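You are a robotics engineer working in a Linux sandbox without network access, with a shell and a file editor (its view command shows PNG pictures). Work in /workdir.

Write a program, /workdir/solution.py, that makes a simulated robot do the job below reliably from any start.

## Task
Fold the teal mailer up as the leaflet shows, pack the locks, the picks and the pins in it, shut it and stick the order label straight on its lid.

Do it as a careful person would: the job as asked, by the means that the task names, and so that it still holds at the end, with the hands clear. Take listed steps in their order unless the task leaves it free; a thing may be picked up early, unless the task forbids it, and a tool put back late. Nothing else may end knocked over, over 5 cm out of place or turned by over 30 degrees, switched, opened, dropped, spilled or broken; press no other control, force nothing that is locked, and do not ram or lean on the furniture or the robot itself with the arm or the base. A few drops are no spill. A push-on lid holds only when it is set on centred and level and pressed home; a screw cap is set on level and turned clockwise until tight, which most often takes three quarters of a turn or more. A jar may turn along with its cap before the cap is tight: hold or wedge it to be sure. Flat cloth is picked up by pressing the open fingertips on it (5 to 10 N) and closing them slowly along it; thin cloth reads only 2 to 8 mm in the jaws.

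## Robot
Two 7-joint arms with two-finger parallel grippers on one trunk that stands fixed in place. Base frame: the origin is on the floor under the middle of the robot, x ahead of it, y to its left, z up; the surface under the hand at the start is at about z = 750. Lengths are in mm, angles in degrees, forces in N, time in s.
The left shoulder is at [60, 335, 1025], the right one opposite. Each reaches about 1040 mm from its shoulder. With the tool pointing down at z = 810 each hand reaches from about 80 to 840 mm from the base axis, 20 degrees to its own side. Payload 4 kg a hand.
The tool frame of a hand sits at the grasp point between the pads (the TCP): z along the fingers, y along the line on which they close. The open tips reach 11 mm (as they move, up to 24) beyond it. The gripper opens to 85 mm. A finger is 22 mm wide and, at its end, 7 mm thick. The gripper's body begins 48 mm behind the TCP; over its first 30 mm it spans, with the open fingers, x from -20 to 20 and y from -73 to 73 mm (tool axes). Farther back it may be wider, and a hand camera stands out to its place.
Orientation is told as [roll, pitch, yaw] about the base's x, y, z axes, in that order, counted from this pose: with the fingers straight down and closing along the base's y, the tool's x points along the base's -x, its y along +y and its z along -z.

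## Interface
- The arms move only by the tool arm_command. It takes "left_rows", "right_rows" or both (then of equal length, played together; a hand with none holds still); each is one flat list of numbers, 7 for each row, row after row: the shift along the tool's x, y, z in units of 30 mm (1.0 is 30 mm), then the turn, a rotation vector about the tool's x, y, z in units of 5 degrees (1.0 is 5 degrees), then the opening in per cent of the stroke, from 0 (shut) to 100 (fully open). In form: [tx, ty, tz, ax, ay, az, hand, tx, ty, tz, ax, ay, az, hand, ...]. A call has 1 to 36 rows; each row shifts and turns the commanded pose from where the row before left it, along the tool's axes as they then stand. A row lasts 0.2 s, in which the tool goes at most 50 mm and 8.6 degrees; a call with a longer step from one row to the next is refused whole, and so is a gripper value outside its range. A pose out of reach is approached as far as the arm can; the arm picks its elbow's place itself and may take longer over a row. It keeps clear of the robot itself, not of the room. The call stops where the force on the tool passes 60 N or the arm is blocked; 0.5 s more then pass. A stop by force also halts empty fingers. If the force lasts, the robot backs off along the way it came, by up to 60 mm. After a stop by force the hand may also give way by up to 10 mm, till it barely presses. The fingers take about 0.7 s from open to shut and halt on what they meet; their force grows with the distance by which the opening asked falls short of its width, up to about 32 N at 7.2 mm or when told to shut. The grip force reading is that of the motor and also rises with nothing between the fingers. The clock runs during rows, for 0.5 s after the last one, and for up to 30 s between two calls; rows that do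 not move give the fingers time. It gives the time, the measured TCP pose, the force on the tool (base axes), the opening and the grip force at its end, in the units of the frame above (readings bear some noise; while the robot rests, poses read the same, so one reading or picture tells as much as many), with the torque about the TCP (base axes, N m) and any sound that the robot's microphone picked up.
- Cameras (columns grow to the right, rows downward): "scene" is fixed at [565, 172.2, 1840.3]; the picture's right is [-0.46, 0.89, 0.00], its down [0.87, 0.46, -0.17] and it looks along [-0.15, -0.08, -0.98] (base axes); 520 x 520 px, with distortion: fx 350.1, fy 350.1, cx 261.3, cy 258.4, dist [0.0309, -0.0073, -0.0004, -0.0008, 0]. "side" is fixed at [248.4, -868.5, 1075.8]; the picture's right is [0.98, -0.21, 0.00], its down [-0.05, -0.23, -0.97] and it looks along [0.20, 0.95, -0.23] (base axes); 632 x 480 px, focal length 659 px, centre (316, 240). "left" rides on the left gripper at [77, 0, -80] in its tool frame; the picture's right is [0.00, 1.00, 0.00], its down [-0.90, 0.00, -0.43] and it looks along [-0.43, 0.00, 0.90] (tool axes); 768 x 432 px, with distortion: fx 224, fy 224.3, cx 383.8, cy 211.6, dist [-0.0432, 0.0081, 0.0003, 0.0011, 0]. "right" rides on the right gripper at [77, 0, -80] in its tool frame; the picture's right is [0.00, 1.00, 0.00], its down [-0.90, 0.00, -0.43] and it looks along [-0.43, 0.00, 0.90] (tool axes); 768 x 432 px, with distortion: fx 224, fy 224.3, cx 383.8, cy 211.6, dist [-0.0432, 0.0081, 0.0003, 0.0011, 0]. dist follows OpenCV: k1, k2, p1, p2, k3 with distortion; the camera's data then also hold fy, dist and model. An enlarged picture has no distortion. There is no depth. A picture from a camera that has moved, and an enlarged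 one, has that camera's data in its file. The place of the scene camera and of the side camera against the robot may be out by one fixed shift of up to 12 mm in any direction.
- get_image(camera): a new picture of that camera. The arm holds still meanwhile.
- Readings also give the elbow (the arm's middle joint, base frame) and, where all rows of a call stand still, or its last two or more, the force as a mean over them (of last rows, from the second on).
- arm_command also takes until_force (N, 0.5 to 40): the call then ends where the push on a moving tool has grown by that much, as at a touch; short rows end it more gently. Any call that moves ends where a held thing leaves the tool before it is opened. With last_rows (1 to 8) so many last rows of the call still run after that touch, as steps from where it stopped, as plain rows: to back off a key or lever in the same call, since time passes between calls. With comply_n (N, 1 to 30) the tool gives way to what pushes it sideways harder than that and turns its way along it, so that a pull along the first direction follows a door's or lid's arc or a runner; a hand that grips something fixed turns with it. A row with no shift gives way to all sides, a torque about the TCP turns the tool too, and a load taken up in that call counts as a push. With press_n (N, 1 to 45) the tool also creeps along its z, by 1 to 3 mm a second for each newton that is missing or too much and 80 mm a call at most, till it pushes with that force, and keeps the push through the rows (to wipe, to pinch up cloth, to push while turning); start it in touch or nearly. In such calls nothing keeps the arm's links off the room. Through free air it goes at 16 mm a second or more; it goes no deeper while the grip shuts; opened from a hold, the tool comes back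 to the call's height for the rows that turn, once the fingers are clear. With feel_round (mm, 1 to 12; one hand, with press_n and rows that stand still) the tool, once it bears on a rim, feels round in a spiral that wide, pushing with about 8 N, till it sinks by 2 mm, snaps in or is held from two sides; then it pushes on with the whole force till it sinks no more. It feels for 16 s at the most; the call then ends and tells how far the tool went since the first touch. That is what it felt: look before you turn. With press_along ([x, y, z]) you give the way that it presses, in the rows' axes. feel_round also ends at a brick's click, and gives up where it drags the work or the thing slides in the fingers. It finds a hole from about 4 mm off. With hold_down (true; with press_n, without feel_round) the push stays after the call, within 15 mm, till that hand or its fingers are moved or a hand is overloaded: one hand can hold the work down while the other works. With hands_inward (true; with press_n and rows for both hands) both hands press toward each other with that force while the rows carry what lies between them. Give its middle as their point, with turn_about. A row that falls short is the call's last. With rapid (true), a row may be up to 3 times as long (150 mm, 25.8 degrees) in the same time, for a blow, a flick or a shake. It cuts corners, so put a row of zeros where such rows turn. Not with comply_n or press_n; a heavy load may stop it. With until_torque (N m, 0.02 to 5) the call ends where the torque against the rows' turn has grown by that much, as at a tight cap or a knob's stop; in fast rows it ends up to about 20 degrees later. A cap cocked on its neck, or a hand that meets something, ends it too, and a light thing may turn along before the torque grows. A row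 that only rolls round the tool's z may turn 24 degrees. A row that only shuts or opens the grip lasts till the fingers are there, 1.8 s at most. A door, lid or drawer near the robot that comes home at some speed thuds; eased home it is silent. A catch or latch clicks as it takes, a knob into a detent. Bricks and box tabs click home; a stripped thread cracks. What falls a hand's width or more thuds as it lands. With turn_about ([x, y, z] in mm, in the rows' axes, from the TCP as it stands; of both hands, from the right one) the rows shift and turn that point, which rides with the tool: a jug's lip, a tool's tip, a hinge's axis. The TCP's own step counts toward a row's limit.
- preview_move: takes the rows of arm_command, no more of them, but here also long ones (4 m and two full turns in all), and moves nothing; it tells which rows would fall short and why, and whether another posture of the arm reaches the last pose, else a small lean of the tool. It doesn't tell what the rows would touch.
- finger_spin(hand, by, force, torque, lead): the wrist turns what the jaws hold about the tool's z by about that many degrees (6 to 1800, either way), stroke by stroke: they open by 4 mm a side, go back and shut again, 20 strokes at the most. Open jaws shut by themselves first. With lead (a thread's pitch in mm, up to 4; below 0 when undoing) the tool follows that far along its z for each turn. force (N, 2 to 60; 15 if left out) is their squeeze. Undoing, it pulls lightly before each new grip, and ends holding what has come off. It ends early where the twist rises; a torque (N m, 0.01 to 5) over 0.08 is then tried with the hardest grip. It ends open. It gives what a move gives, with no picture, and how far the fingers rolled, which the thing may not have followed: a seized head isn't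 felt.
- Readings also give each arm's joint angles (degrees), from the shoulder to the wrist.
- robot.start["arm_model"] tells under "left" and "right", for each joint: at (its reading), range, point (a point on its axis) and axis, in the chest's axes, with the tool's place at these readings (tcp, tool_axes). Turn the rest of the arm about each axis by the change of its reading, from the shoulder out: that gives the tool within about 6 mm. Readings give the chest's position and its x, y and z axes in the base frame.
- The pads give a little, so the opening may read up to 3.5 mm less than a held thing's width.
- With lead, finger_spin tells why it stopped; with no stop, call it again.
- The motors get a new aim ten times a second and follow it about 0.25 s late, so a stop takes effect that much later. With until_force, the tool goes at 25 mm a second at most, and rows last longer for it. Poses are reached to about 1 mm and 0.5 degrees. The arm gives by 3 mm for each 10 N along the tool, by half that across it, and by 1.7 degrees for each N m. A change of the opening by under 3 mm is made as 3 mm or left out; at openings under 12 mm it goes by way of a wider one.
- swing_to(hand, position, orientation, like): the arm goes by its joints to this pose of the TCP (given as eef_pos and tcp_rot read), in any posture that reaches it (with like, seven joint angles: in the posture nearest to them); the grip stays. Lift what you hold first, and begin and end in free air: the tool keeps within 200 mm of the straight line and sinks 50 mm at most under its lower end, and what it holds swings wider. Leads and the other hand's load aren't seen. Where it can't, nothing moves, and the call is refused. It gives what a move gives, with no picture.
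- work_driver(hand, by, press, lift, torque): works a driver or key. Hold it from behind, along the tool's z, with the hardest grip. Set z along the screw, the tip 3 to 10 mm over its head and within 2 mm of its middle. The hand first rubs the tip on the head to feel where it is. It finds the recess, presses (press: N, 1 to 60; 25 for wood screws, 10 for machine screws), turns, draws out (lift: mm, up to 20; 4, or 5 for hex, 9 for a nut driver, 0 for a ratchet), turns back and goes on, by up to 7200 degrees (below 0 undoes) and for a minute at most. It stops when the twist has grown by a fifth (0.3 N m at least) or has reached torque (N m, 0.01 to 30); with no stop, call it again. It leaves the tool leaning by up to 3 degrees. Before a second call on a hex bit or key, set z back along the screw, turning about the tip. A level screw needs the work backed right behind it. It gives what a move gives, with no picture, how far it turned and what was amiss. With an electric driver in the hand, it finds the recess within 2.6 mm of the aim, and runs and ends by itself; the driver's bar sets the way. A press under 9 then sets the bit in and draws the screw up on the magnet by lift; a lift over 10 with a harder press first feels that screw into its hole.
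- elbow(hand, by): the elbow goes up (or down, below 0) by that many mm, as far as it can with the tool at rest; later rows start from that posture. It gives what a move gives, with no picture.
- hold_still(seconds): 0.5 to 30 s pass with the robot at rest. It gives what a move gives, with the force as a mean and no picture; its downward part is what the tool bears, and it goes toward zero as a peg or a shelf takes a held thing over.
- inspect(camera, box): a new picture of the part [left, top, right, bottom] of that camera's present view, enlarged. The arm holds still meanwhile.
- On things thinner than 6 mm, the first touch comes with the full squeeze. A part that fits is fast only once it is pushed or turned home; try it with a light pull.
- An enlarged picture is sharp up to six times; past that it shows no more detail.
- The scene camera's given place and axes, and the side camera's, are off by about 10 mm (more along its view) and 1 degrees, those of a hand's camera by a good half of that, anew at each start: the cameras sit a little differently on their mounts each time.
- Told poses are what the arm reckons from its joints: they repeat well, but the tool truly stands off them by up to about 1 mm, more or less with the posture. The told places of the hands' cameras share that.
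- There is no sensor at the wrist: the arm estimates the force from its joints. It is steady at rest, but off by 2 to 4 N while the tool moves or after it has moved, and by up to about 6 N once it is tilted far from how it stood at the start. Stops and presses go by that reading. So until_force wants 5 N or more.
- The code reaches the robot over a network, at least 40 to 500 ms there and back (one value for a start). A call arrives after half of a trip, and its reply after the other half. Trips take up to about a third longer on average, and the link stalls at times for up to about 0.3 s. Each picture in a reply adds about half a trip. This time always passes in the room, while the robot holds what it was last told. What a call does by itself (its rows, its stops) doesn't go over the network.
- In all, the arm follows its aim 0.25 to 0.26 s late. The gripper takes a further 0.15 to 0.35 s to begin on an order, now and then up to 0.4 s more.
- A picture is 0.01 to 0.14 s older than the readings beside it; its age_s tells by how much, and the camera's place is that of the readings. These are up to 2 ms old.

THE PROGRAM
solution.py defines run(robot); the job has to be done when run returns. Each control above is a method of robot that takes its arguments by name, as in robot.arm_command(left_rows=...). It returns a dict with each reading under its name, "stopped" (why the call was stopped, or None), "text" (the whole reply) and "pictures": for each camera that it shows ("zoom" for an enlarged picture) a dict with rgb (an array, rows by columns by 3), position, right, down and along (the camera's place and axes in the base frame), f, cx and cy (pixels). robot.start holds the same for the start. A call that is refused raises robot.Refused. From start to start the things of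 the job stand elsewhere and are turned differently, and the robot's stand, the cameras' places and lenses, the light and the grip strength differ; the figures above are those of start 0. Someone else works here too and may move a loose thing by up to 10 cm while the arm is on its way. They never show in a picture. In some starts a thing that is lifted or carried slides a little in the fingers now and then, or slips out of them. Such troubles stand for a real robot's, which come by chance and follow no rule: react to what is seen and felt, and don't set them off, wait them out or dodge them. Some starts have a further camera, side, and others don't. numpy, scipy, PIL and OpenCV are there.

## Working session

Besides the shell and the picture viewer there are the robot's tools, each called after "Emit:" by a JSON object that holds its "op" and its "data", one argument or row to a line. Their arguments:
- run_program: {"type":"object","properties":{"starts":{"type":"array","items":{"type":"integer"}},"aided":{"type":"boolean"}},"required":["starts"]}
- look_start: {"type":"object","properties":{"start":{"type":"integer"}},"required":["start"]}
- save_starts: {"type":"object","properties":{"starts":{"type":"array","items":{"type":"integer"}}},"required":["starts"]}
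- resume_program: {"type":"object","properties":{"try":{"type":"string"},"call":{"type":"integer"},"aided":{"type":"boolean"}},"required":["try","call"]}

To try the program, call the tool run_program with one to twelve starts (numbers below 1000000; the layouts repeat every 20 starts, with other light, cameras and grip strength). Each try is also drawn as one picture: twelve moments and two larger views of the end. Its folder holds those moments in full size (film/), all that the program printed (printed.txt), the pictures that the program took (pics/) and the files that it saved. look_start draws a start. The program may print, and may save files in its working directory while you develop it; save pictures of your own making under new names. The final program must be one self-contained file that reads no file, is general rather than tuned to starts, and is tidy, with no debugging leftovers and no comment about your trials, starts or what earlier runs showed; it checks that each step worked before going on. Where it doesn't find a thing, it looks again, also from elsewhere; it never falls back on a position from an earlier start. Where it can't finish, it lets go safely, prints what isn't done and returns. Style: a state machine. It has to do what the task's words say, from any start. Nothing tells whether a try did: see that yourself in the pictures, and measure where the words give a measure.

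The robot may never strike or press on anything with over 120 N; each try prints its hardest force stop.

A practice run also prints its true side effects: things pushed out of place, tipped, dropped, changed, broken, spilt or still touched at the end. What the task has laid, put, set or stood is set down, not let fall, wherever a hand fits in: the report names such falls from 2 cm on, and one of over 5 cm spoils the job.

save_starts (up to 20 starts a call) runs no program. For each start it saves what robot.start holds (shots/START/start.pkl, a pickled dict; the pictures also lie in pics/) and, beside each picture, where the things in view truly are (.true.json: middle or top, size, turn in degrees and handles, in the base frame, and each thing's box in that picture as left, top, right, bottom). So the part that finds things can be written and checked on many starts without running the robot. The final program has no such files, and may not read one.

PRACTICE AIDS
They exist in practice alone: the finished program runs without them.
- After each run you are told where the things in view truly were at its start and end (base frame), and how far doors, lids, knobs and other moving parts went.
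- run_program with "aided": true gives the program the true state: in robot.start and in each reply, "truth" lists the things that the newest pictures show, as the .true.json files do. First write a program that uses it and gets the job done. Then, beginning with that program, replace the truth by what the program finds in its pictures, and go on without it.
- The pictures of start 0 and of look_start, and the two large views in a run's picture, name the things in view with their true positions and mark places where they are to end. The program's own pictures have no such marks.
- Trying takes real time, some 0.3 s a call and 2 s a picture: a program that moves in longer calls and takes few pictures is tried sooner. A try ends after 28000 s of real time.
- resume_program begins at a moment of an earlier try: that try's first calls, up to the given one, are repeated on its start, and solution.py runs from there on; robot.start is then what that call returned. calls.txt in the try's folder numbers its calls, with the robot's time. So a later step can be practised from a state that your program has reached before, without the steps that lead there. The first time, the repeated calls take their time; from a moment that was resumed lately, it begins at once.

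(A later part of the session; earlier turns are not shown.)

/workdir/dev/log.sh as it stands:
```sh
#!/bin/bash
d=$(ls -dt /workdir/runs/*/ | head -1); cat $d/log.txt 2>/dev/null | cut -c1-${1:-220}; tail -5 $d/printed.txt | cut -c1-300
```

Emit:
{"op": "resume_program", "data": {
  "try": "067_start16",
  "call": 247,
  "aided": true
}}

```text
start 16: the program ran to its end; ended at 865 s after 86 calls; force stops 0; side effects: order label is still touched; picture: runs/069_start16/film.png
truly, at the start (base frame, mm): teal mailer middle [431.0, -147.0, 751.0], turned -55.0 degrees; locks middle [390.0, 174.0, 767.0], turned 108.0 degrees; teal mailer inside top [435.0, -145.0, 753.0], turned -55.0 degrees; picks middle [525.0, 212.0, 767.0], turned 110.0 degrees; pins middle [457.0, 193.0, 767.0], turned 101.0 degrees; order label middle [442.0, -449.0, 825.0], turned -90.0 degrees; goods board middle [457.0, 193.0, 754.0], turned 105.0 degrees; label cassette middle [670.0, 220.0, 774.0], turned -90.0 degrees; teal mailer left lid wing middle [503.0, 23.0, 751.0], turned to 0.0 degrees (shut 90.0, open 0.0); pencil middle [690.0, 147.0, 753.0], turned -90.0 degrees; pencil middle [690.0, 123.0, 753.0], turned -90.0 degrees; pencil middle [690.0, 99.0, 753.0], turned -90.0 degrees; pencil middle [690.0, 75.0, 753.0], turned -90.0 degrees; teal mailer left back ear middle [432.0, -15.0, 751.0], turned to 0.0 degrees (shut 90.0, open 0.0); teal mailer tuck flap middle [619.0, -14.0, 751.0], turned to -0.0 degrees (shut 90.0, open 0.0); teal mailer lid middle [559.0, -57.0, 751.0], turned to -0.0 degrees (shut 90.0, open 0.0)
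truly, at the end (base frame, mm): locks middle [420.0, -25.0, 761.0], turned -2.0 degrees; pins middle [416.0, -70.0, 761.0], turned -3.0 degrees; order label middle [448.0, -221.0, 887.0], turned -119.0 degrees; teal mailer right wall top middle [414.0, -162.0, 806.0], turned to 92.0 degrees (shut 90.0, open 0.0); teal mailer left wall top middle [420.0, 9.0, 806.0], turned to 94.1 degrees (shut 90.0, open 0.0); teal mailer right outer wall middle [414.0, -165.0, 779.0], turned to 89.5 degrees (shut 90.0, open 0.0); teal mailer left outer wall middle [420.0, 12.0, 779.0], turned to 89.5 degrees (shut 90.0, open 0.0); teal mailer right inner wall middle [414.0, -158.0, 780.0], turned to 87.2 degrees (shut 90.0, open 0.0); teal mailer right lid wing middle [415.0, -149.0, 785.0], turned to 103.3 degrees (shut 90.0, open 0.0); teal mailer left lid wing middle [420.0, 0.0, 784.0], turned to 90.9 degrees (shut 90.0, open 0.0); teal mailer left inner wall middle [420.0, 5.0, 779.0], turned to 85.1 degrees (shut 90.0, open 0.0); goods board middle [457.0, 193.0, 754.0], turned 105.0 degrees; teal mailer lid middle [417.0, -77.0, 804.0], turned to 91.5 degrees (shut 90.0, open 0.0); teal mailer front wall middle [365.0, -75.0, 779.0], turned to 89.3 degrees (shut 90.0, open 0.0); teal mailer tuck flap middle [368.0, -75.0, 778.0], turned to 88.0 degrees (shut 90.0, open 0.0); teal mailer back wall middle [468.0, -78.0, 779.0], turned to 91.2 degrees (shut 90.0, open 0.0)
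truly, parts that move: teal mailer left lid wing turns from 90 (shut) to 0 (open) degrees: 0 at the start, -0.4 to 172 on the way, 90.9 at the end; teal mailer left back ear turns from 90 (shut) to 0 (open) degrees: 0 at the start, 0 to 89.5 on the way, 89.4 at the end; teal mailer tuck flap turns from 90 (shut) to 0 (open) degrees: -0 at the start, -0 to 141.2 on the way, 88 at the end; teal mailer lid turns from 90 (shut) to 0 (open) degrees: -0 at the start, -28 to 91.5 on the way, 91.5 at the end; teal mailer right wall top turns from 90 (shut) to 0 (open) degrees: 92.1 at the start, 92 to 92.1 on the way, 92 at the end; teal mailer right lid wing turns from 90 (shut) to 0 (open) degrees: -1.2 at the start, -1.2 to 172 on the way, 103.3 at the end; teal mailer right outer wall turns from 90 (shut) to 0 (open) degrees: 89.5 at the start, 89.5 to 89.5 on the way, 89.5 at the end; teal mailer right inner wall turns from 90 (shut) to 0 (open) degrees: 87.2 at the start, 87.2 to 87.2 on the way, 87.2 at the end
The mailer is folded, packed, shut and labelled.
```

```bash
cd /workdir; dev/log.sh 200 | grep -v "elbow | $" | sed 's/ [LR][a-z_]*\(ear\|inner\)=[0-9]*\/[0-9]*?*//g'
```

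```text
pose reset -1
== pack the pins #247 t=636 try 0 real=0
#248 spot l[-339 54 230] swl=-9 | pins(-256,42,17;178,t0)
  SEEN pins 0.71 0.1s [-0.2 -1.9 -2.9] 1.0
#250 take l[-256 44 78] | 
  SEEN pins 0.98 0.1s [-1.1 -1.6 -2.2] 1.5
#252 take l[-255 43 20] | 
#253 take l[-255 43 18] op32.0/8N | 
#254 pack l[-160 0 50] op32.0/9N swl=13 | pins(-161,1,49;91,t0)
#255 pack l[-6 4 91] op32.0/9N | pins(-6,4,90;91,t0)
#256 pack l[-6 4 13] op32.0/8N | pins(-7,3,12;91,t0)
#257 pack l[-5 3 99] | locks(-51,3,11;90,t0)
#258 pack l[-3 26 124] | 
  SEEN pins 0.91 0.1s [-0.1  0.2 -3.1] 0.9
== crease the tuck #259 t=661 try 0 real=35
#260 observe l[-165 -40 150] r[163 -39 150] | 
  SEEN mailer 0.67 1.1s err(-0.3,-1.8;1.2)
#263 take_lid l[-141 109 170] | 
#264 take_lid l[-68 52 111] op2.7 | box(0,0,2;0) lid=-1
#265 crease_tuck r[23 83 189] | pins(-7,4,11;88,t0)
#266 crease_tuck r[23 21 134] | tuck_flap=140
#268 crease_tuck r[129 23 227] | tuck_flap=80
#269 observe r[164 -39 151] F(-1 5 1) | 
  SEEN mailer 0.83 0.5s err(-0.6,-1.3;0.9)
== crease the wings #270 t=692 try 0 real=113
#271 crease_wings r[172 83 130] F(-3 6 -1) | 
#272 crease_wings r[110 78 112] F(-0 7 -2) | 
#273 double_wing r[68 24 103] F(-1 5 -1) | Rwing=123 box(-4,-1,2;0) locks(-55,4,11;89,t0) picks(36,-1,11;88,t0) pins(-11,2,11;89,t0)
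#274 double_wing r[118 50 114] F(-3 6 -2) | Rwing=62 box(-1,-1,2;1) pins(-8,2,11;89,t0)
#275 double_wing r[52 47 103] F(-1 6 -1) op17.2/1N | Rwing=157
#276 double_wing r[51 50 103] op7.0 | Rwing=172 box(0,1,2;1) locks(-52,3,11;91,t0) picks(39,0,11;90,t0)
#277 let_go l[-125 50 167] | box(-1,3,2;-1) locks(-52,7,11;89,t0) pins(-8,5,11;88,t0)
#278 crease_wings l[-112 97 111] swl=31 | 
#279 double_wing l[-70 24 103] | Lwing=118
#280 double_wing l[-120 50 113] | Lwing=59
#281 double_wing l[-55 48 102] F(-5 1 -1) | Lwing=153 locks(-51,4,11;89,t0)
#282 double_wing l[-53 52 103] op7.0 | Lwing=172 picks(38,-3,11;89,t0) pins(-8,2,11;89,t0)
#283 let_go l[-214 72 142] | Lwing=91
#285 observe l[-165 -43 150] | 
  SEEN mailer 0.68 0.6s err(1.7,-3.9;0.1) Lwing=101/91
== shut the lid #286 t=729 try 0 real=224
#287 hold_wall l[-92 -10 67] swl=-12 | 
#288 hold_wall l[-92 -13 55] F(-1 -2 28) | 
#289 let_go r[213 71 143] F(-3 5 -2) | lid=-16
#290 shut_lid r[8 50 122] swr=23 | Rwing=104
#291 shut_lid r[9 -42 96] | lid=48
#292 shut_lid r[9 -25 74] | lid=68 tuck_flap=116
#293 shut_lid r[9 -51 58] | lid=84 tuck_flap=95
#294 shut_lid r[9 -53 51] F(-1 1 5) | lid=91 tuck_flap=88
#295 shut_lid r[10 -52 135] | 
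#296 let_go l[-162 -10 137] | 
#297 observe l[-163 -46 149] r[165 -33 150] F(-2 5 -0) swl=4 swr=2 | 
  SEEN mailer 0.67 1.2s err(-0.1,-1.6;0.9) Rwing=90/103
== fetch the label #299 t=770 try 0 real=333
#300 locate_label r[402 55 115] | 
#302 locate_label r[531 59 115] | 
  SEEN label 0.59 0.0s [-0.9 -0.1 -1.3] 1.3
#304 fetch_label r[447 22 79] F(-5 8 -1) q[-63, 83, -18, 55, -29, 114, 54] swr=-20 | 
#305 fetch_label r[399 20 78] F(-4 6 -2) | order label(372,43,78;3,t4)
#306 fetch_label r[399 23 148] F(-4 7 -2) | order label(373,46,138;4,t16)
== lay the label #306 t=791 try 0 real=360
#307 observe l[-163 -48 149] | 
  SEEN mailer 0.73 0.6s err(0.7,-1.9;0.4) Rwing=90/103?
#309 lay_label r[40 -24 100] F(-3 7 -1) | order label(18,1,83;1,t30)
#311 see_label l[-20 -0 139] | 
  SEEN label 0.69 0.0s [-0.5 -2.3 -4.2] 0.4
#313 lay_label r[41 -26 100] F(-3 7 -3) | 
#314 lay_label r[42 -26 80] F(-3 7 -1) | order label(17,-0,72;-1,t20)
#315 lay_label l[-17 -5 69] swl=-30 | 
#317 lay_label r[44 -26 73] F(-4 6 -1) | order label(20,-0,65;-1,t6)
#318 lay_label l[-16 -6 57] F(-1 -1 6) | 
#319 lay_label r[169 -28 140] F(-3 6 -1) | order label(153,-11,108;0,t70)
#320 lay_label l[-14 -6 79] | 
== press the label down #320 t=825 try 0 real=459
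#321 press_label l[-14 1 69] | 
#322 press_label l[7 24 58] | 
#323 press_label l[45 -7 67] | 
#324 press_label l[52 -23 67] | box(2,-1,1;0) locks(-49,-0,11;90,t0)
#325 observe l[-163 -47 150] r[165 -32 150] swl=21 | order label(143,38,139;-34,t59)
  SEEN mailer 0.66 1.1s err(-0.5,-1.7;0.5) lid=87/92 Rwing=90/103
#329 see_label l[-20 -0 139] | order label(141,36,138;-31,t59)
  SEEN label 0.40 0.0s [105.2  56.8  81.3] -30.5
#331 press_label l[-164 -47 150] r[165 -32 150] | order label(143,36,137;-27,t59)
time 864.1 real=570
The mailer is folded, packed, shut and labelled.
```

```bash
cd /workdir; ls -lt dev/*.py | head -20; grep -ln "label" dev/*.py; grep -l "order label\|label(" runs/*/log.txt | tail
```

```text
-rw-r--r-- 1 agent agent  7707 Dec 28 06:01 dev/hook.py
-rw-r--r-- 1 agent agent   609 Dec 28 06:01 dev/mk2.py
-rw-r--r-- 1 agent agent  1916 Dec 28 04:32 dev/mock.py
-rw-r--r-- 1 agent agent  1140 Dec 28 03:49 dev/show.py
-rw-r--r-- 1 agent agent  1318 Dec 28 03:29 dev/off.py
-rw-r--r-- 1 agent agent    96 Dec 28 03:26 dev/m1.py
-rw-r--r-- 1 agent agent  1116 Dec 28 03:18 dev/e7.py
-rw-r--r-- 1 agent agent 18505 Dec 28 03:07 dev/st.py
-rw-r--r-- 1 agent agent 10555 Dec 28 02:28 dev/lib0.py
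-rw-r--r-- 1 agent agent   884 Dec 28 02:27 dev/jl.py
-rw-r--r-- 1 agent agent  6176 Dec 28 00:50 dev/st_old.py
-rw-r--r-- 1 agent agent   387 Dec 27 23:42 dev/e5.py
-rw-r--r-- 1 agent agent   774 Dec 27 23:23 dev/mk.py
-rw-r--r-- 1 agent agent  1554 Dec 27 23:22 dev/fitk.py
-rw-r--r-- 1 agent agent   590 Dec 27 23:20 dev/e6.py
-rw-r--r-- 1 agent agent   590 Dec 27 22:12 dev/e4.py
-rw-r--r-- 1 agent agent  1339 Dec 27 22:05 dev/e3.py
-rw-r--r-- 1 agent agent  1327 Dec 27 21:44 dev/e2.py
-rw-r--r-- 1 agent agent  1012 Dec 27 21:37 dev/e1.py
-rw-r--r-- 1 agent agent  1061 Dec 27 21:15 dev/sheet.py
dev/e7.py
dev/hook.py
dev/mock.py
runs/069_start16/log.txt
```

```bash
cd /workdir; cat dev/e7.py; ls runs | tr '\n' ' '; for r in 052 053 054 055 056; do echo "-- $r"; cut -c1-220 runs/${r}_start0/log.txt 2>/dev/null | tail -22; done
```

```text
def lab(b):
    A=b.angles(quiet=True); x=A.get('order_label')
    if x: print('   label',b.B.T@(np.array(x['centre'])-b.o),x['yaw'],x['tilt'],x['foot_top_z'],x['size'])
def run(robot):
    b=Bot(robot); b.setbox([384,94],-92); h='right'
    b.send({'left':b.path('left',([-100,0,170],tilt(-60,0,[1,0,0]),100),[([-100,0,75],tilt(-60,0,[1,0,0]),100)])})
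    R=tilt(70,0,[0,1,0])
    b.send({h:b.path(h,([42,-24,150],R,0),[([42,-24,112],R,0)])}); b.look('left'); lab(b)
    b.go(h,([42,-24,96],R,0),step=3); b.look('left'); lab(b)
    b.go(h,([42,-24,81],R,0),step=3); b.look('left'); lab(b)
    V=tilt(-10,0,[-1,0,0])
    b.send({'left':b.path('left',([-30,0,110],V,0),[([-16,-5,70],V,0)],lift=110)})
    b.go(h,*[([42,-24,81],R,20)]*3,([47,-24,74],R,20),step=3); b.look('left'); lab(b)
    b.go('left',([-14,-5,60],V,0,[0,0,-8]),step=3); b.look('left'); lab(b)
    b.go(h,([60,-24,74],R,20),step=3); b.look('left'); lab(b)
    b.go(h,([80,-24,74],R,20),step=3); b.look('left'); lab(b)
    b.go(h,([130,-24,90],R,20),step=6); b.look('left'); lab(b)
    b.go('left',([-14,-5,110],V,0),step=10); b.look('left'); lab(b)
002_start0 003_start0 004_start0 005_start0 006_start0 007_start0 008_start0 009_start4 010_start4 011_start0 012_start0 013_start0 014_start0 015_start0 016_start0 017_start0 018_start0 019_start0 020_start0 021_start0 022_start0 023_start0 024_start0 025_start0 026_start0 027_start0 028_start0 029_start0 030_start0 031_start0 032_start0 033_start0 034_start0 035_start0 036_start0 037_start0 038_start0 039_start0 040_start0 041_start0 042_start0 043_start0 044_start0 045_start0 046_start0 047_start0 048_start0 049_start0 050_start0 051_start0 052_start0 053_start0 054_start0 055_start0 056_start0 056_start11 056_start16 056_start18 056_start2 056_start5 057_start0 058_start0 059_start0 060_start0 061_start15 061_start16 061_start2 061_start9 062_start16 063_start16 064_start16 065_start16 066_start16 067_start16 068_start16 069_start16 -- 052
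#130 presswall l[-91 -11 57] d13 F(1 0 35) | Linner=87 Llid_wing=89 Louter=90 Lwall_top=92 Rinner=91 Rlid_wing=172 Router=90 Rwall_top=88 back=91 box(-2,3,2) -2deg lid=-2 tuck_flap=80
#131 off r[213 73 143] | Rlid_wing=104 box(-1,3,2) -2deg front=90 lid=-15
#132  r[9 50 122] | 
#133 35 r[10 -43 96] | Llid_wing=90 Rlid_wing=103 box(-1,3,1) -2deg lid=52
#134 tuck r[10 -19 94] F(0 -3 2) | box(-1,3,2) -2deg lid=55 tuck_flap=108
#135 in r[10 -25 73] | box(-1,3,1) -2deg lid=69 tuck_flap=109
#137 0 r[9 -53 58] F(-0 -1 3) | Llid_wing=89 front=89 lid=85 tuck_flap=94
#139  r[10 -53 50] d4 F(-1 -2 7) | lid=91 tuck_flap=88
#140  r[10 -52 135] | box(-1,3,2) -2deg
#141 wait 3  
#142    Lfront_ear=89
#143  r[10 -35 60] | 
#144  r[11 -36 53] d5 F(-0 0 7) | box(-1,3,1) -2deg lid=92
#145  r[11 -36 53] d17 F(-1 1 25) | 
#146 wait 5  
#148  r[11 -35 131] | box(-1,3,2) -2deg lid=91
#149 wait 5  
#151  l[-162 -10 136] F(3 -0 1) | box(-1,3,1) -2deg
-- 053
#152    Louter=90 Lwall_top=92 Rfront_ear=89 Rinner=91 Rlid_wing=103 Router=90 Rwall_top=88 back=91 box(-347,-12,1) -2deg front=89 lid=91 tuck_flap=88
#154  r[-1 -30 132] | Lback_ear=89 Linner=87 Llid_wing=89
#156  r[-1 -29 132] | 
#158  r[-1 -59 122] | 
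-- 054
#171 wait 1  
time_s: 447.7
left_eef_pos: [375.2, 76.3, 1089.8]
left_tcp_rot: [0.0, 0.2, -90.0]
left_wrist_force: [-0.5, -0.7, 0.3]
left_mean force: [-0.52, -0.69, 0.37]
left_wrist_torque: [0.09, 0.01, -0.08]
left_opening: 84.8
left_finger_force: 0.0
left_joint angles: [56.0, 12.9, 22.4, 84.4, -4.7, 83.8, -123.6]
left_elbow: [119.0, 254.0, 1434.0]
right_eef_pos: [374.9, -303.0, 927.6]
right_tcp_rot: [-84.9, 0.0, -179.9]
right_wrist_force: [-2.5, 1.8, 1.6]
right_mean force: [-2.49, 1.81, 1.49]
right_wrist_torque: [-0.16, 0.12, -0.43]
right_opening: 0.4
right_finger_force: 24.6
right_joint angles: [-46.2, 56.2, -6.1, 110.4, -46.1, 90.5, 76.7]
right_elbow: [298.1, -586.1, 1258.9]
chest position: [-0.0, -0.1, 1025.0]
chest axes: [[1.0, 0.0, 0.0], [0.0, 1.0, 0.0], [0.0, 0.0, 1.0]]
-- 055
#174  l[-99 1 74] F(2 0 3) | Linner=87 Llid_wing=89 Louter=90 Lwall_top=92 Rinner=91 Router=90 Rwall_top=88 back=91 front=89 lid=91
#175  r[40 -24 113] | 
#176    tuck_flap=88
   label [18.   0.6 93. ] -88.0 33 [817.0, 869.0] [90.0, 66.0, 0.0]
#177  r[41 -23 96] F(-1 -3 2) | 
   label [18.   1.6 80. ] -90.0 29 [807.0, 853.0] [90.0, 66.0, 0.0]
#179  r[41 -24 81] | 
   label [15.9  2.6 72. ] -91.0 21 [806.0, 838.0] [90.0, 66.0, 0.0]
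#181  l[-16 -4 69] | tuck_flap=89
#182  r[46 -24 74] | 
   label [21.   1.7 64. ] -91.0 9 [805.0, 824.0] [90.0, 66.0, 0.0]
#184  l[-15 -6 57] F(1 -1 7) | lid=92 tuck_flap=88
   label [21.   1.7 65. ] -91.0 10 [804.0, 825.0] [90.0, 66.0, 0.0]
#186  r[59 -23 75] | 
   label [22.   1.8 63. ] -91.0 8 [805.0, 821.0] [90.0, 66.0, 0.0]
#188  r[79 -24 75] | 
   label [22.   1.8 59. ] -91.0 3 [805.0, 812.0] [90.0, 66.0, 0.0]
#190  r[129 -23 90] | 
   label [22.   1.8 59. ] -91.0 3 [805.0, 812.0] [90.0, 66.0, 0.0]
#192  l[-14 -5 110] | 
   label [22.   1.8 57. ] -91.0 3 [804.0, 809.0] [90.0, 66.0, 0.0]
-- 056
#1 survey l[446 512 325] r[375 30 333] | box(387,94,1;-90)
#2 survey l[452 248 239] r[453 -52 241] | 
#5 survey l[422 228 140] r[422 -32 140] | 
#8 survey l[422 248 120] r[423 -52 121] | 
[452.  98. 750.] [387.0, 94.0, 751.0]
time 18.6
```

```bash
cd /workdir; ls; ls src dev runs | head -120; wc -l src/*.py
```

```text
__pycache__
dev
pics
runs
shots
solution.py
src
start0
dev:
e1.py
e2.py
e3.py
e4.py
e5.py
e6.py
e7.py
fitk.py
hook.py
jl.py
layouts.pkl
lib0.py
log.sh
m1.py
mk.py
mk2.py
mock.py
off.py
sheet.py
show.py
st.py
st_old.py
vis.py

runs:
002_start0
003_start0
004_start0
005_start0
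006_start0
007_start0
008_start0
009_start4
010_start4
011_start0
012_start0
013_start0
014_start0
015_start0
016_start0
017_start0
018_start0
019_start0
020_start0
021_start0
022_start0
023_start0
024_start0
025_start0
026_start0
027_start0
028_start0
029_start0
030_start0
031_start0
032_start0
033_start0
034_start0
035_start0
036_start0
037_start0
038_start0
039_start0
040_start0
041_start0
042_start0
043_start0
044_start0
045_start0
046_start0
047_start0
048_start0
049_start0
050_start0
051_start0
052_start0
053_start0
054_start0
055_start0
056_start0
056_start11
056_start16
056_start18
056_start2
056_start5
057_start0
058_start0
059_start0
060_start0
061_start15
061_start16
061_start2
061_start9
062_start16
063_start16
064_start16
065_start16
066_start16
067_start16
068_start16
069_start16

src:
a_base.py
b_arms.py
c_sight.py
d_job.py
e_fold.py
f_pack.py
g_shut.py
h_label.py
z_run.py
  105 src/a_base.py
  204 src/b_arms.py
  322 src/c_sight.py
  173 src/d_job.py
  282 src/e_fold.py
   73 src/f_pack.py
  107 src/g_shut.py
   66 src/h_label.py
   81 src/z_run.py
 1413 total
```

```bash
cd /workdir; cat src/a_base.py src/b_arms.py
```

```text
"""Fold the teal mailer, pack it, shut it and label it with a two-armed robot.

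The job is a state machine (class Job). Things are found by fitting their outlines to
the hand cameras' pictures (class Sight); the arms are driven by fingertip goals (class Arms).

Most goals are given in the mailer's own frame: the origin lies on the bench under the
middle of its floor, u runs to the right, v toward the lid and w up. Lengths are in mm,
angles in degrees, forces in N. `side` is +1 for the right and -1 for the left.
"""
import math
from collections import Counter, namedtuple
from functools import partial

import cv2
import numpy as np
from scipy.optimize import least_squares
from scipy.spatial.transform import Rotation

U, V, W = np.eye(3)
BENCH_Z = 750.0
LEFT, RIGHT = -1, 1
HAND = {LEFT: "left", RIGHT: "right"}


class Setback(Exception):
    """A step did not go as it should; `redo` names an earlier state to go back to."""

    def __init__(self, what, redo=None):
        super().__init__(what)
        self.redo = redo


# ---------------------------------------------------------------- geometry

def sin(degrees):
    return math.sin(math.radians(degrees))


def cos(degrees):
    return math.cos(math.radians(degrees))


def bearing(vector):
    return math.degrees(math.atan2(vector[1], vector[0]))


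def wrap(degrees, period=360.0):
    return (degrees + period / 2) % period - period / 2


def vec(*parts):
    return np.array(parts, float)


def unit(vector):
    return np.asarray(vector, float) / np.linalg.norm(vector)


def spin(rotvec):
    return cv2.Rodrigues(np.array(rotvec, float))[0]


def turn(axis, degrees):
    return spin(unit(axis) * math.radians(degrees))


def rotvec(matrix):
    return Rotation.from_matrix(matrix).as_rotvec()


def ramp(at, *keys):
    """Piecewise linear function through the (argument, value) keys."""
    return float(np.interp(at, *zip(*keys)))


def leaning(to_u, to_v, camera):
    """Tool axes of a hand that leans by so many degrees toward +u and +v, its camera toward `camera`."""
    lean = math.hypot(to_u, to_v)
    z = -W * cos(lean) - (unit([to_u, to_v, 0]) * sin(lean) if lean else 0)
    x = unit(camera - z * (z @ camera))
    return np.column_stack([x, np.cross(z, x), z])


class Frame:
    """An upright frame on the bench; yaw is the bearing of its u axis."""

    def __init__(self, x, y, z, yaw):
        self.origin, self.yaw, self.axes = vec(x, y, z), yaw, turn(W, yaw)

    def to_base(self, points):
        return self.origin + np.asarray(points, float) @ self.axes.T

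    def to_local(self, points):
        return (np.asarray(points, float) - self.origin) @ self.axes

    def moved(self, shift, by=0.0):
        return Frame(*self.to_base(shift), self.yaw + by)

    def aim_to_base(self, aim):
        return Aim(self.to_base(aim.tip), self.axes @ aim.axes, aim.gap, self.axes @ aim.push)

    def aim_to_local(self, aim):
        return Aim(self.to_local(aim.tip), self.axes.T @ aim.axes, aim.gap, self.axes.T @ aim.push)


# ---------------------------------------------------------------- arms

# A goal for the middle of the fingertips: place, tool axes, gap of the jaws, force to exert.
Aim = namedtuple("Aim", "tip axes gap push", defaults=(0.0, np.zeros(3)))
# A commanded pose of the TCP in the base frame.
Pose = namedtuple("Pose", "tcp axes gap")

BASE = Frame(0, 0, 0, 0)
STROKE = 85.0
FINGERS_DOWN = np.diag([-1.0, 1.0, -1.0])
SHOULDER = {LEFT: vec(60, 335, 1025), RIGHT: vec(60, -335, 1025)}
UPPER_ARM, FOREARM, WRIST_TO_TCP = 421.0, 314.0, 310.0
WRIST_SPAN = (255.0, 725.0)
MAX_ROWS, MAX_SHIFT, MAX_TURN = 36, 45.0, 8.0


def finger_reach(gap):
    """How far the fingertips stand beyond the TCP; they advance on an arc as they shut."""
    return math.sqrt(57.5 ** 2 - (gap / 2 - 5.5) ** 2) - 33.0


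def half_breadth(axes, direction):
    """How far the shut fingertips reach from their middle in that direction."""
    return 11 * abs(direction @ axes[:, 0]) + 7 * abs(direction @ axes[:, 1])


def aims_with(axes, gap=0.0):
    """A function that makes an aim from u, v, w and, if given, the three parts of a force."""
    return lambda u, v, w, *force: Aim(vec(u, v, w), axes, gap, vec(*force or (0, 0, 0)))


def regapped(aim, gap):
    """The aim that leaves the hand where it is and only changes the gap."""
    return aim._replace(tip=aim.tip + aim.axes[:, 2] * (finger_reach(gap) - finger_reach(aim.gap)), gap=gap)


def shifted(aim, shift):
    return aim._replace(tip=aim.tip + shift)


def drawn_back(aim, by):
    return shifted(aim, -by * aim.axes[:, 2])


def pushing(aim, force):
    return aim._replace(push=np.asarray(force, float))


def highest_elbow(shoulder, wrist):
    span, out = np.clip(np.linalg.norm(wrist - shoulder), 150, 730), unit(wrist - shoulder)
    foot = (UPPER_ARM ** 2 - FOREARM ** 2 + span ** 2) / (2 * span)
    return shoulder + out * foot + unit(W - out * out[2]) * math.sqrt(max(UPPER_ARM ** 2 - foot ** 2, 1))


class Arms:
    """Turns fingertip goals into rows for arm_command and keeps track of the commanded poses."""

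    def __init__(self, robot):
        self.robot, self.reply, self.clicks = robot, robot.start, 0
        self.poses = {side: self.measured(side) for side in HAND}

    def reading(self, side, name):
        return self.reply[f"{HAND[side]}_{name}"]

    def measured(self, side):
        axes = Rotation.from_euler("xyz", self.reading(side, "tcp_rot"), degrees=True).as_matrix() @ FINGERS_DOWN
        return Pose(vec(*self.reading(side, "eef_pos")), axes, min(max(self.reading(side, "opening"), 0.0), STROKE))

    def now(self, side):
        """The aim at which the hand really stands, whatever it pushes on."""
        pose = self.measured(side)
        return Aim(pose.tcp + pose.axes[:, 2] * finger_reach(pose.gap), pose.axes, pose.gap)

    @staticmethod
    def pose(side, aim):
        """The pose to command: the aim, plus what the arm will give under the aim's push."""
        along = aim.axes[:, 2]
        tcp = aim.tip - along * finger_reach(aim.gap)
        shoulder, wrist = SHOULDER[side], tcp - WRIST_TO_TCP * along
        elbow = highest_elbow(shoulder, wrist)
        across = unit(np.cross(elbow - shoulder, wrist - elbow))
        joints = ((shoulder, W, 1030), (shoulder, across, 1030), (shoulder, unit(elbow - shoulder), 1030),
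                  (elbow, across, 1030), (wrist, unit(wrist - elbow), 700),
                  (wrist, unit(np.cross(wrist - elbow, along) + 1e-6 * across), 700))
        give, twist = 0.15 * (aim.push + along * (along @ aim.push)), np.zeros(3)
        for place, axis, stiffness in joints:
            bend = axis * (axis @ np.cross(aim.tip - place, aim.push)) / (1000 * stiffness)
            give, twist = give + np.cross(bend, tcp - place), twist + bend
        return Pose(tcp + give, spin(twist) @ aim.axes, aim.gap)

    @staticmethod
    def within_reach(side, pose):
        """Leans the hand about its fingertips where the wrist would come too near the shoulder, or too far from it."""
        reach, axes = finger_reach(pose.gap), pose.axes
        tip = pose.tcp + reach * axes[:, 2]
        for _ in range(12):
            span = np.linalg.norm(tip - (WRIST_TO_TCP + reach) * axes[:, 2] - SHOULDER[side])
            excess = span - np.clip(span, *WRIST_SPAN)
            if abs(excess) < 0.5:
                break
            axes = turn(V, -np.clip(excess / 6, -2, 2)) @ axes
        return Pose(tip - reach * axes[:, 2], axes, pose.gap)

    @staticmethod
    def lean_and_bearing(side, pose):
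        """Splits the axes into a lean and the camera's bearing, counted so that the wrist does not wind up."""
        along = pose.axes[:, 2]
        axis = np.cross(-W, along)
        angle = math.atan2(np.linalg.norm(axis), -along[2])
        lean = unit(axis) * angle if angle > 1e-6 else np.zeros(3)
        outward = bearing(pose.tcp - SHOULDER[side])
        return lean, outward + wrap(bearing(spin(-lean) @ pose.axes[:, 0]) - outward)

    def flight(self, side, end, z):
        """Poses that raise the fingertips to z, cross over to the end and only then sink to it."""
        def raised(pose):
            return pose._replace(tcp=pose.tcp + W * max(0, z - pose.tcp[2] - pose.axes[2, 2] * finger_reach(pose.gap)))
        first, last = raised(self.poses[side]), raised(end)
        (lean0, bearing0), (lean1, bearing1) = self.lean_and_bearing(side, first), self.lean_and_bearing(side, last)
        angle = math.degrees(np.linalg.norm(lean1 - lean0)) + abs(bearing1 - bearing0)
        count = max(3, math.ceil(np.linalg.norm(last.tcp - first.tcp) / MAX_SHIFT), math.ceil(angle / MAX_TURN))
        crossing = [Pose(first.tcp + (last.tcp - first.tcp) * t, spin(lean0 + (lean1 - lean0) * t)
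                         @ turn(W, bearing0 + (bearing1 - bearing0) * t + 180) @ FINGERS_DOWN, end.gap)
                    for t in np.arange(1, count + 1) / count]
        return [first, *crossing, end]

    @staticmethod
    def row_count(start, end, step):
        angle = math.degrees(np.linalg.norm(rotvec(start.axes.T @ end.axes)))
        return max(1, math.ceil(np.linalg.norm(end.tcp - start.tcp) / step - 1e-6), math.ceil(angle / MAX_TURN - 1e-6))

    @staticmethod
    def line(start, end, count):
        by = rotvec(start.axes.T @ end.axes)
        return [Pose(start.tcp + (end.tcp - start.tcp) * t, start.axes @ spin(by * t), end.gap)
                for t in np.arange(1, count + 1) / count]

    @staticmethod
    def rows(start, path):
        rows = []
        for pose in path:
            rows += [*(start.axes.T @ (pose.tcp - start.tcp) / 30), *(np.degrees(rotvec(start.axes.T @ pose.axes)) / 5),
                     min(max(100 * pose.gap / STROKE, 0), 100)]
            start = pose
        return [round(float(number), 7) for number in rows]

    def play(self, routes, step=MAX_SHIFT):
        """Takes each hand along straight lines through its poses, in step with the other."""
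        paths, now = {side: [] for side in routes}, self.poses
        for index in range(max(map(len, routes.values()))):
            goals = {side: self.within_reach(side, route[min(index, len(route) - 1)]) for side, route in routes.items()}
            count = max(self.row_count(now[side], goal, step) for side, goal in goals.items())
            for side, goal in goals.items():
                paths[side] += self.line(now[side], goal, count)
            now = goals
        for first in range(0, max(map(len, paths.values())), MAX_ROWS):
            self.command({side: path[first:first + MAX_ROWS] for side, path in paths.items()})

    def command(self, paths):
        """One call of arm_command; raises Setback if it is cut short."""
        self.reply = self.robot.arm_command(**{HAND[side] + "_rows": self.rows(self.poses[side], path)
                                               for side, path in paths.items()})
        self.clicks += "click" in self.reply["text"]
        trouble = self.reply["stopped"] or ("out of reach" in self.reply["text"] and "a pose is out of reach")
        for side, path in paths.items():
            self.poses[side] = self.measured(side)._replace(gap=self.poses[side].gap) if trouble else path[-1]
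        if trouble:
            raise Setback(trouble)

    def move(self, frame, routes, step=MAX_SHIFT):
        """Takes each hand through its aims, by at most `step` in a row."""
        self.play({side: [self.pose(side, frame.aim_to_base(aim)) for aim in route] for side, route in routes.items()}, step)

    def fly(self, frame, aims, height):
        """Takes each hand through free air, with its fingertips at least so high over the bench, to its aim."""
        self.raise_elbows(aims)
        self.play({side: self.flight(side, self.pose(side, frame.aim_to_base(aim)), BENCH_Z + height)
                   for side, aim in aims.items()})
        self.raise_elbows(aims)

    def raise_elbows(self, sides):
        """Left to themselves the elbows drift sideways, toward the other arm or the room's wall."""
        for side in sides:
            pose = self.poses[side]
            highest = highest_elbow(SHOULDER[side], pose.tcp - WRIST_TO_TCP * pose.axes[:, 2])
            sag = highest[2] - self.reading(side, "elbow")[2]
            if sag > 20:
                self.reply = self.robot.elbow(hand=HAND[side], by=float(sag))

    def unwind(self, height):
        """Lifts both hands and rolls the last joints to the middle of their range."""
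        routes = {}
        for side, start in self.poses.items():
            model = self.robot.start["arm_model"][HAND[side]]
            roll = -np.sign(np.dot(model["axis"][6], model["tool_axes"][2])) * self.reading(side, "joint angles")[6]
            top = start.tcp + W * max(0, BENCH_Z + height - start.tcp[2])
            routes[side] = [Pose(top, start.axes @ turn(W, roll * share), STROKE) for share in (0, 0.5, 1)]
        self.play(routes)

    def wait(self, seconds):
        self.reply = self.robot.hold_still(seconds=seconds)
        self.clicks += "click" in self.reply["text"]
```

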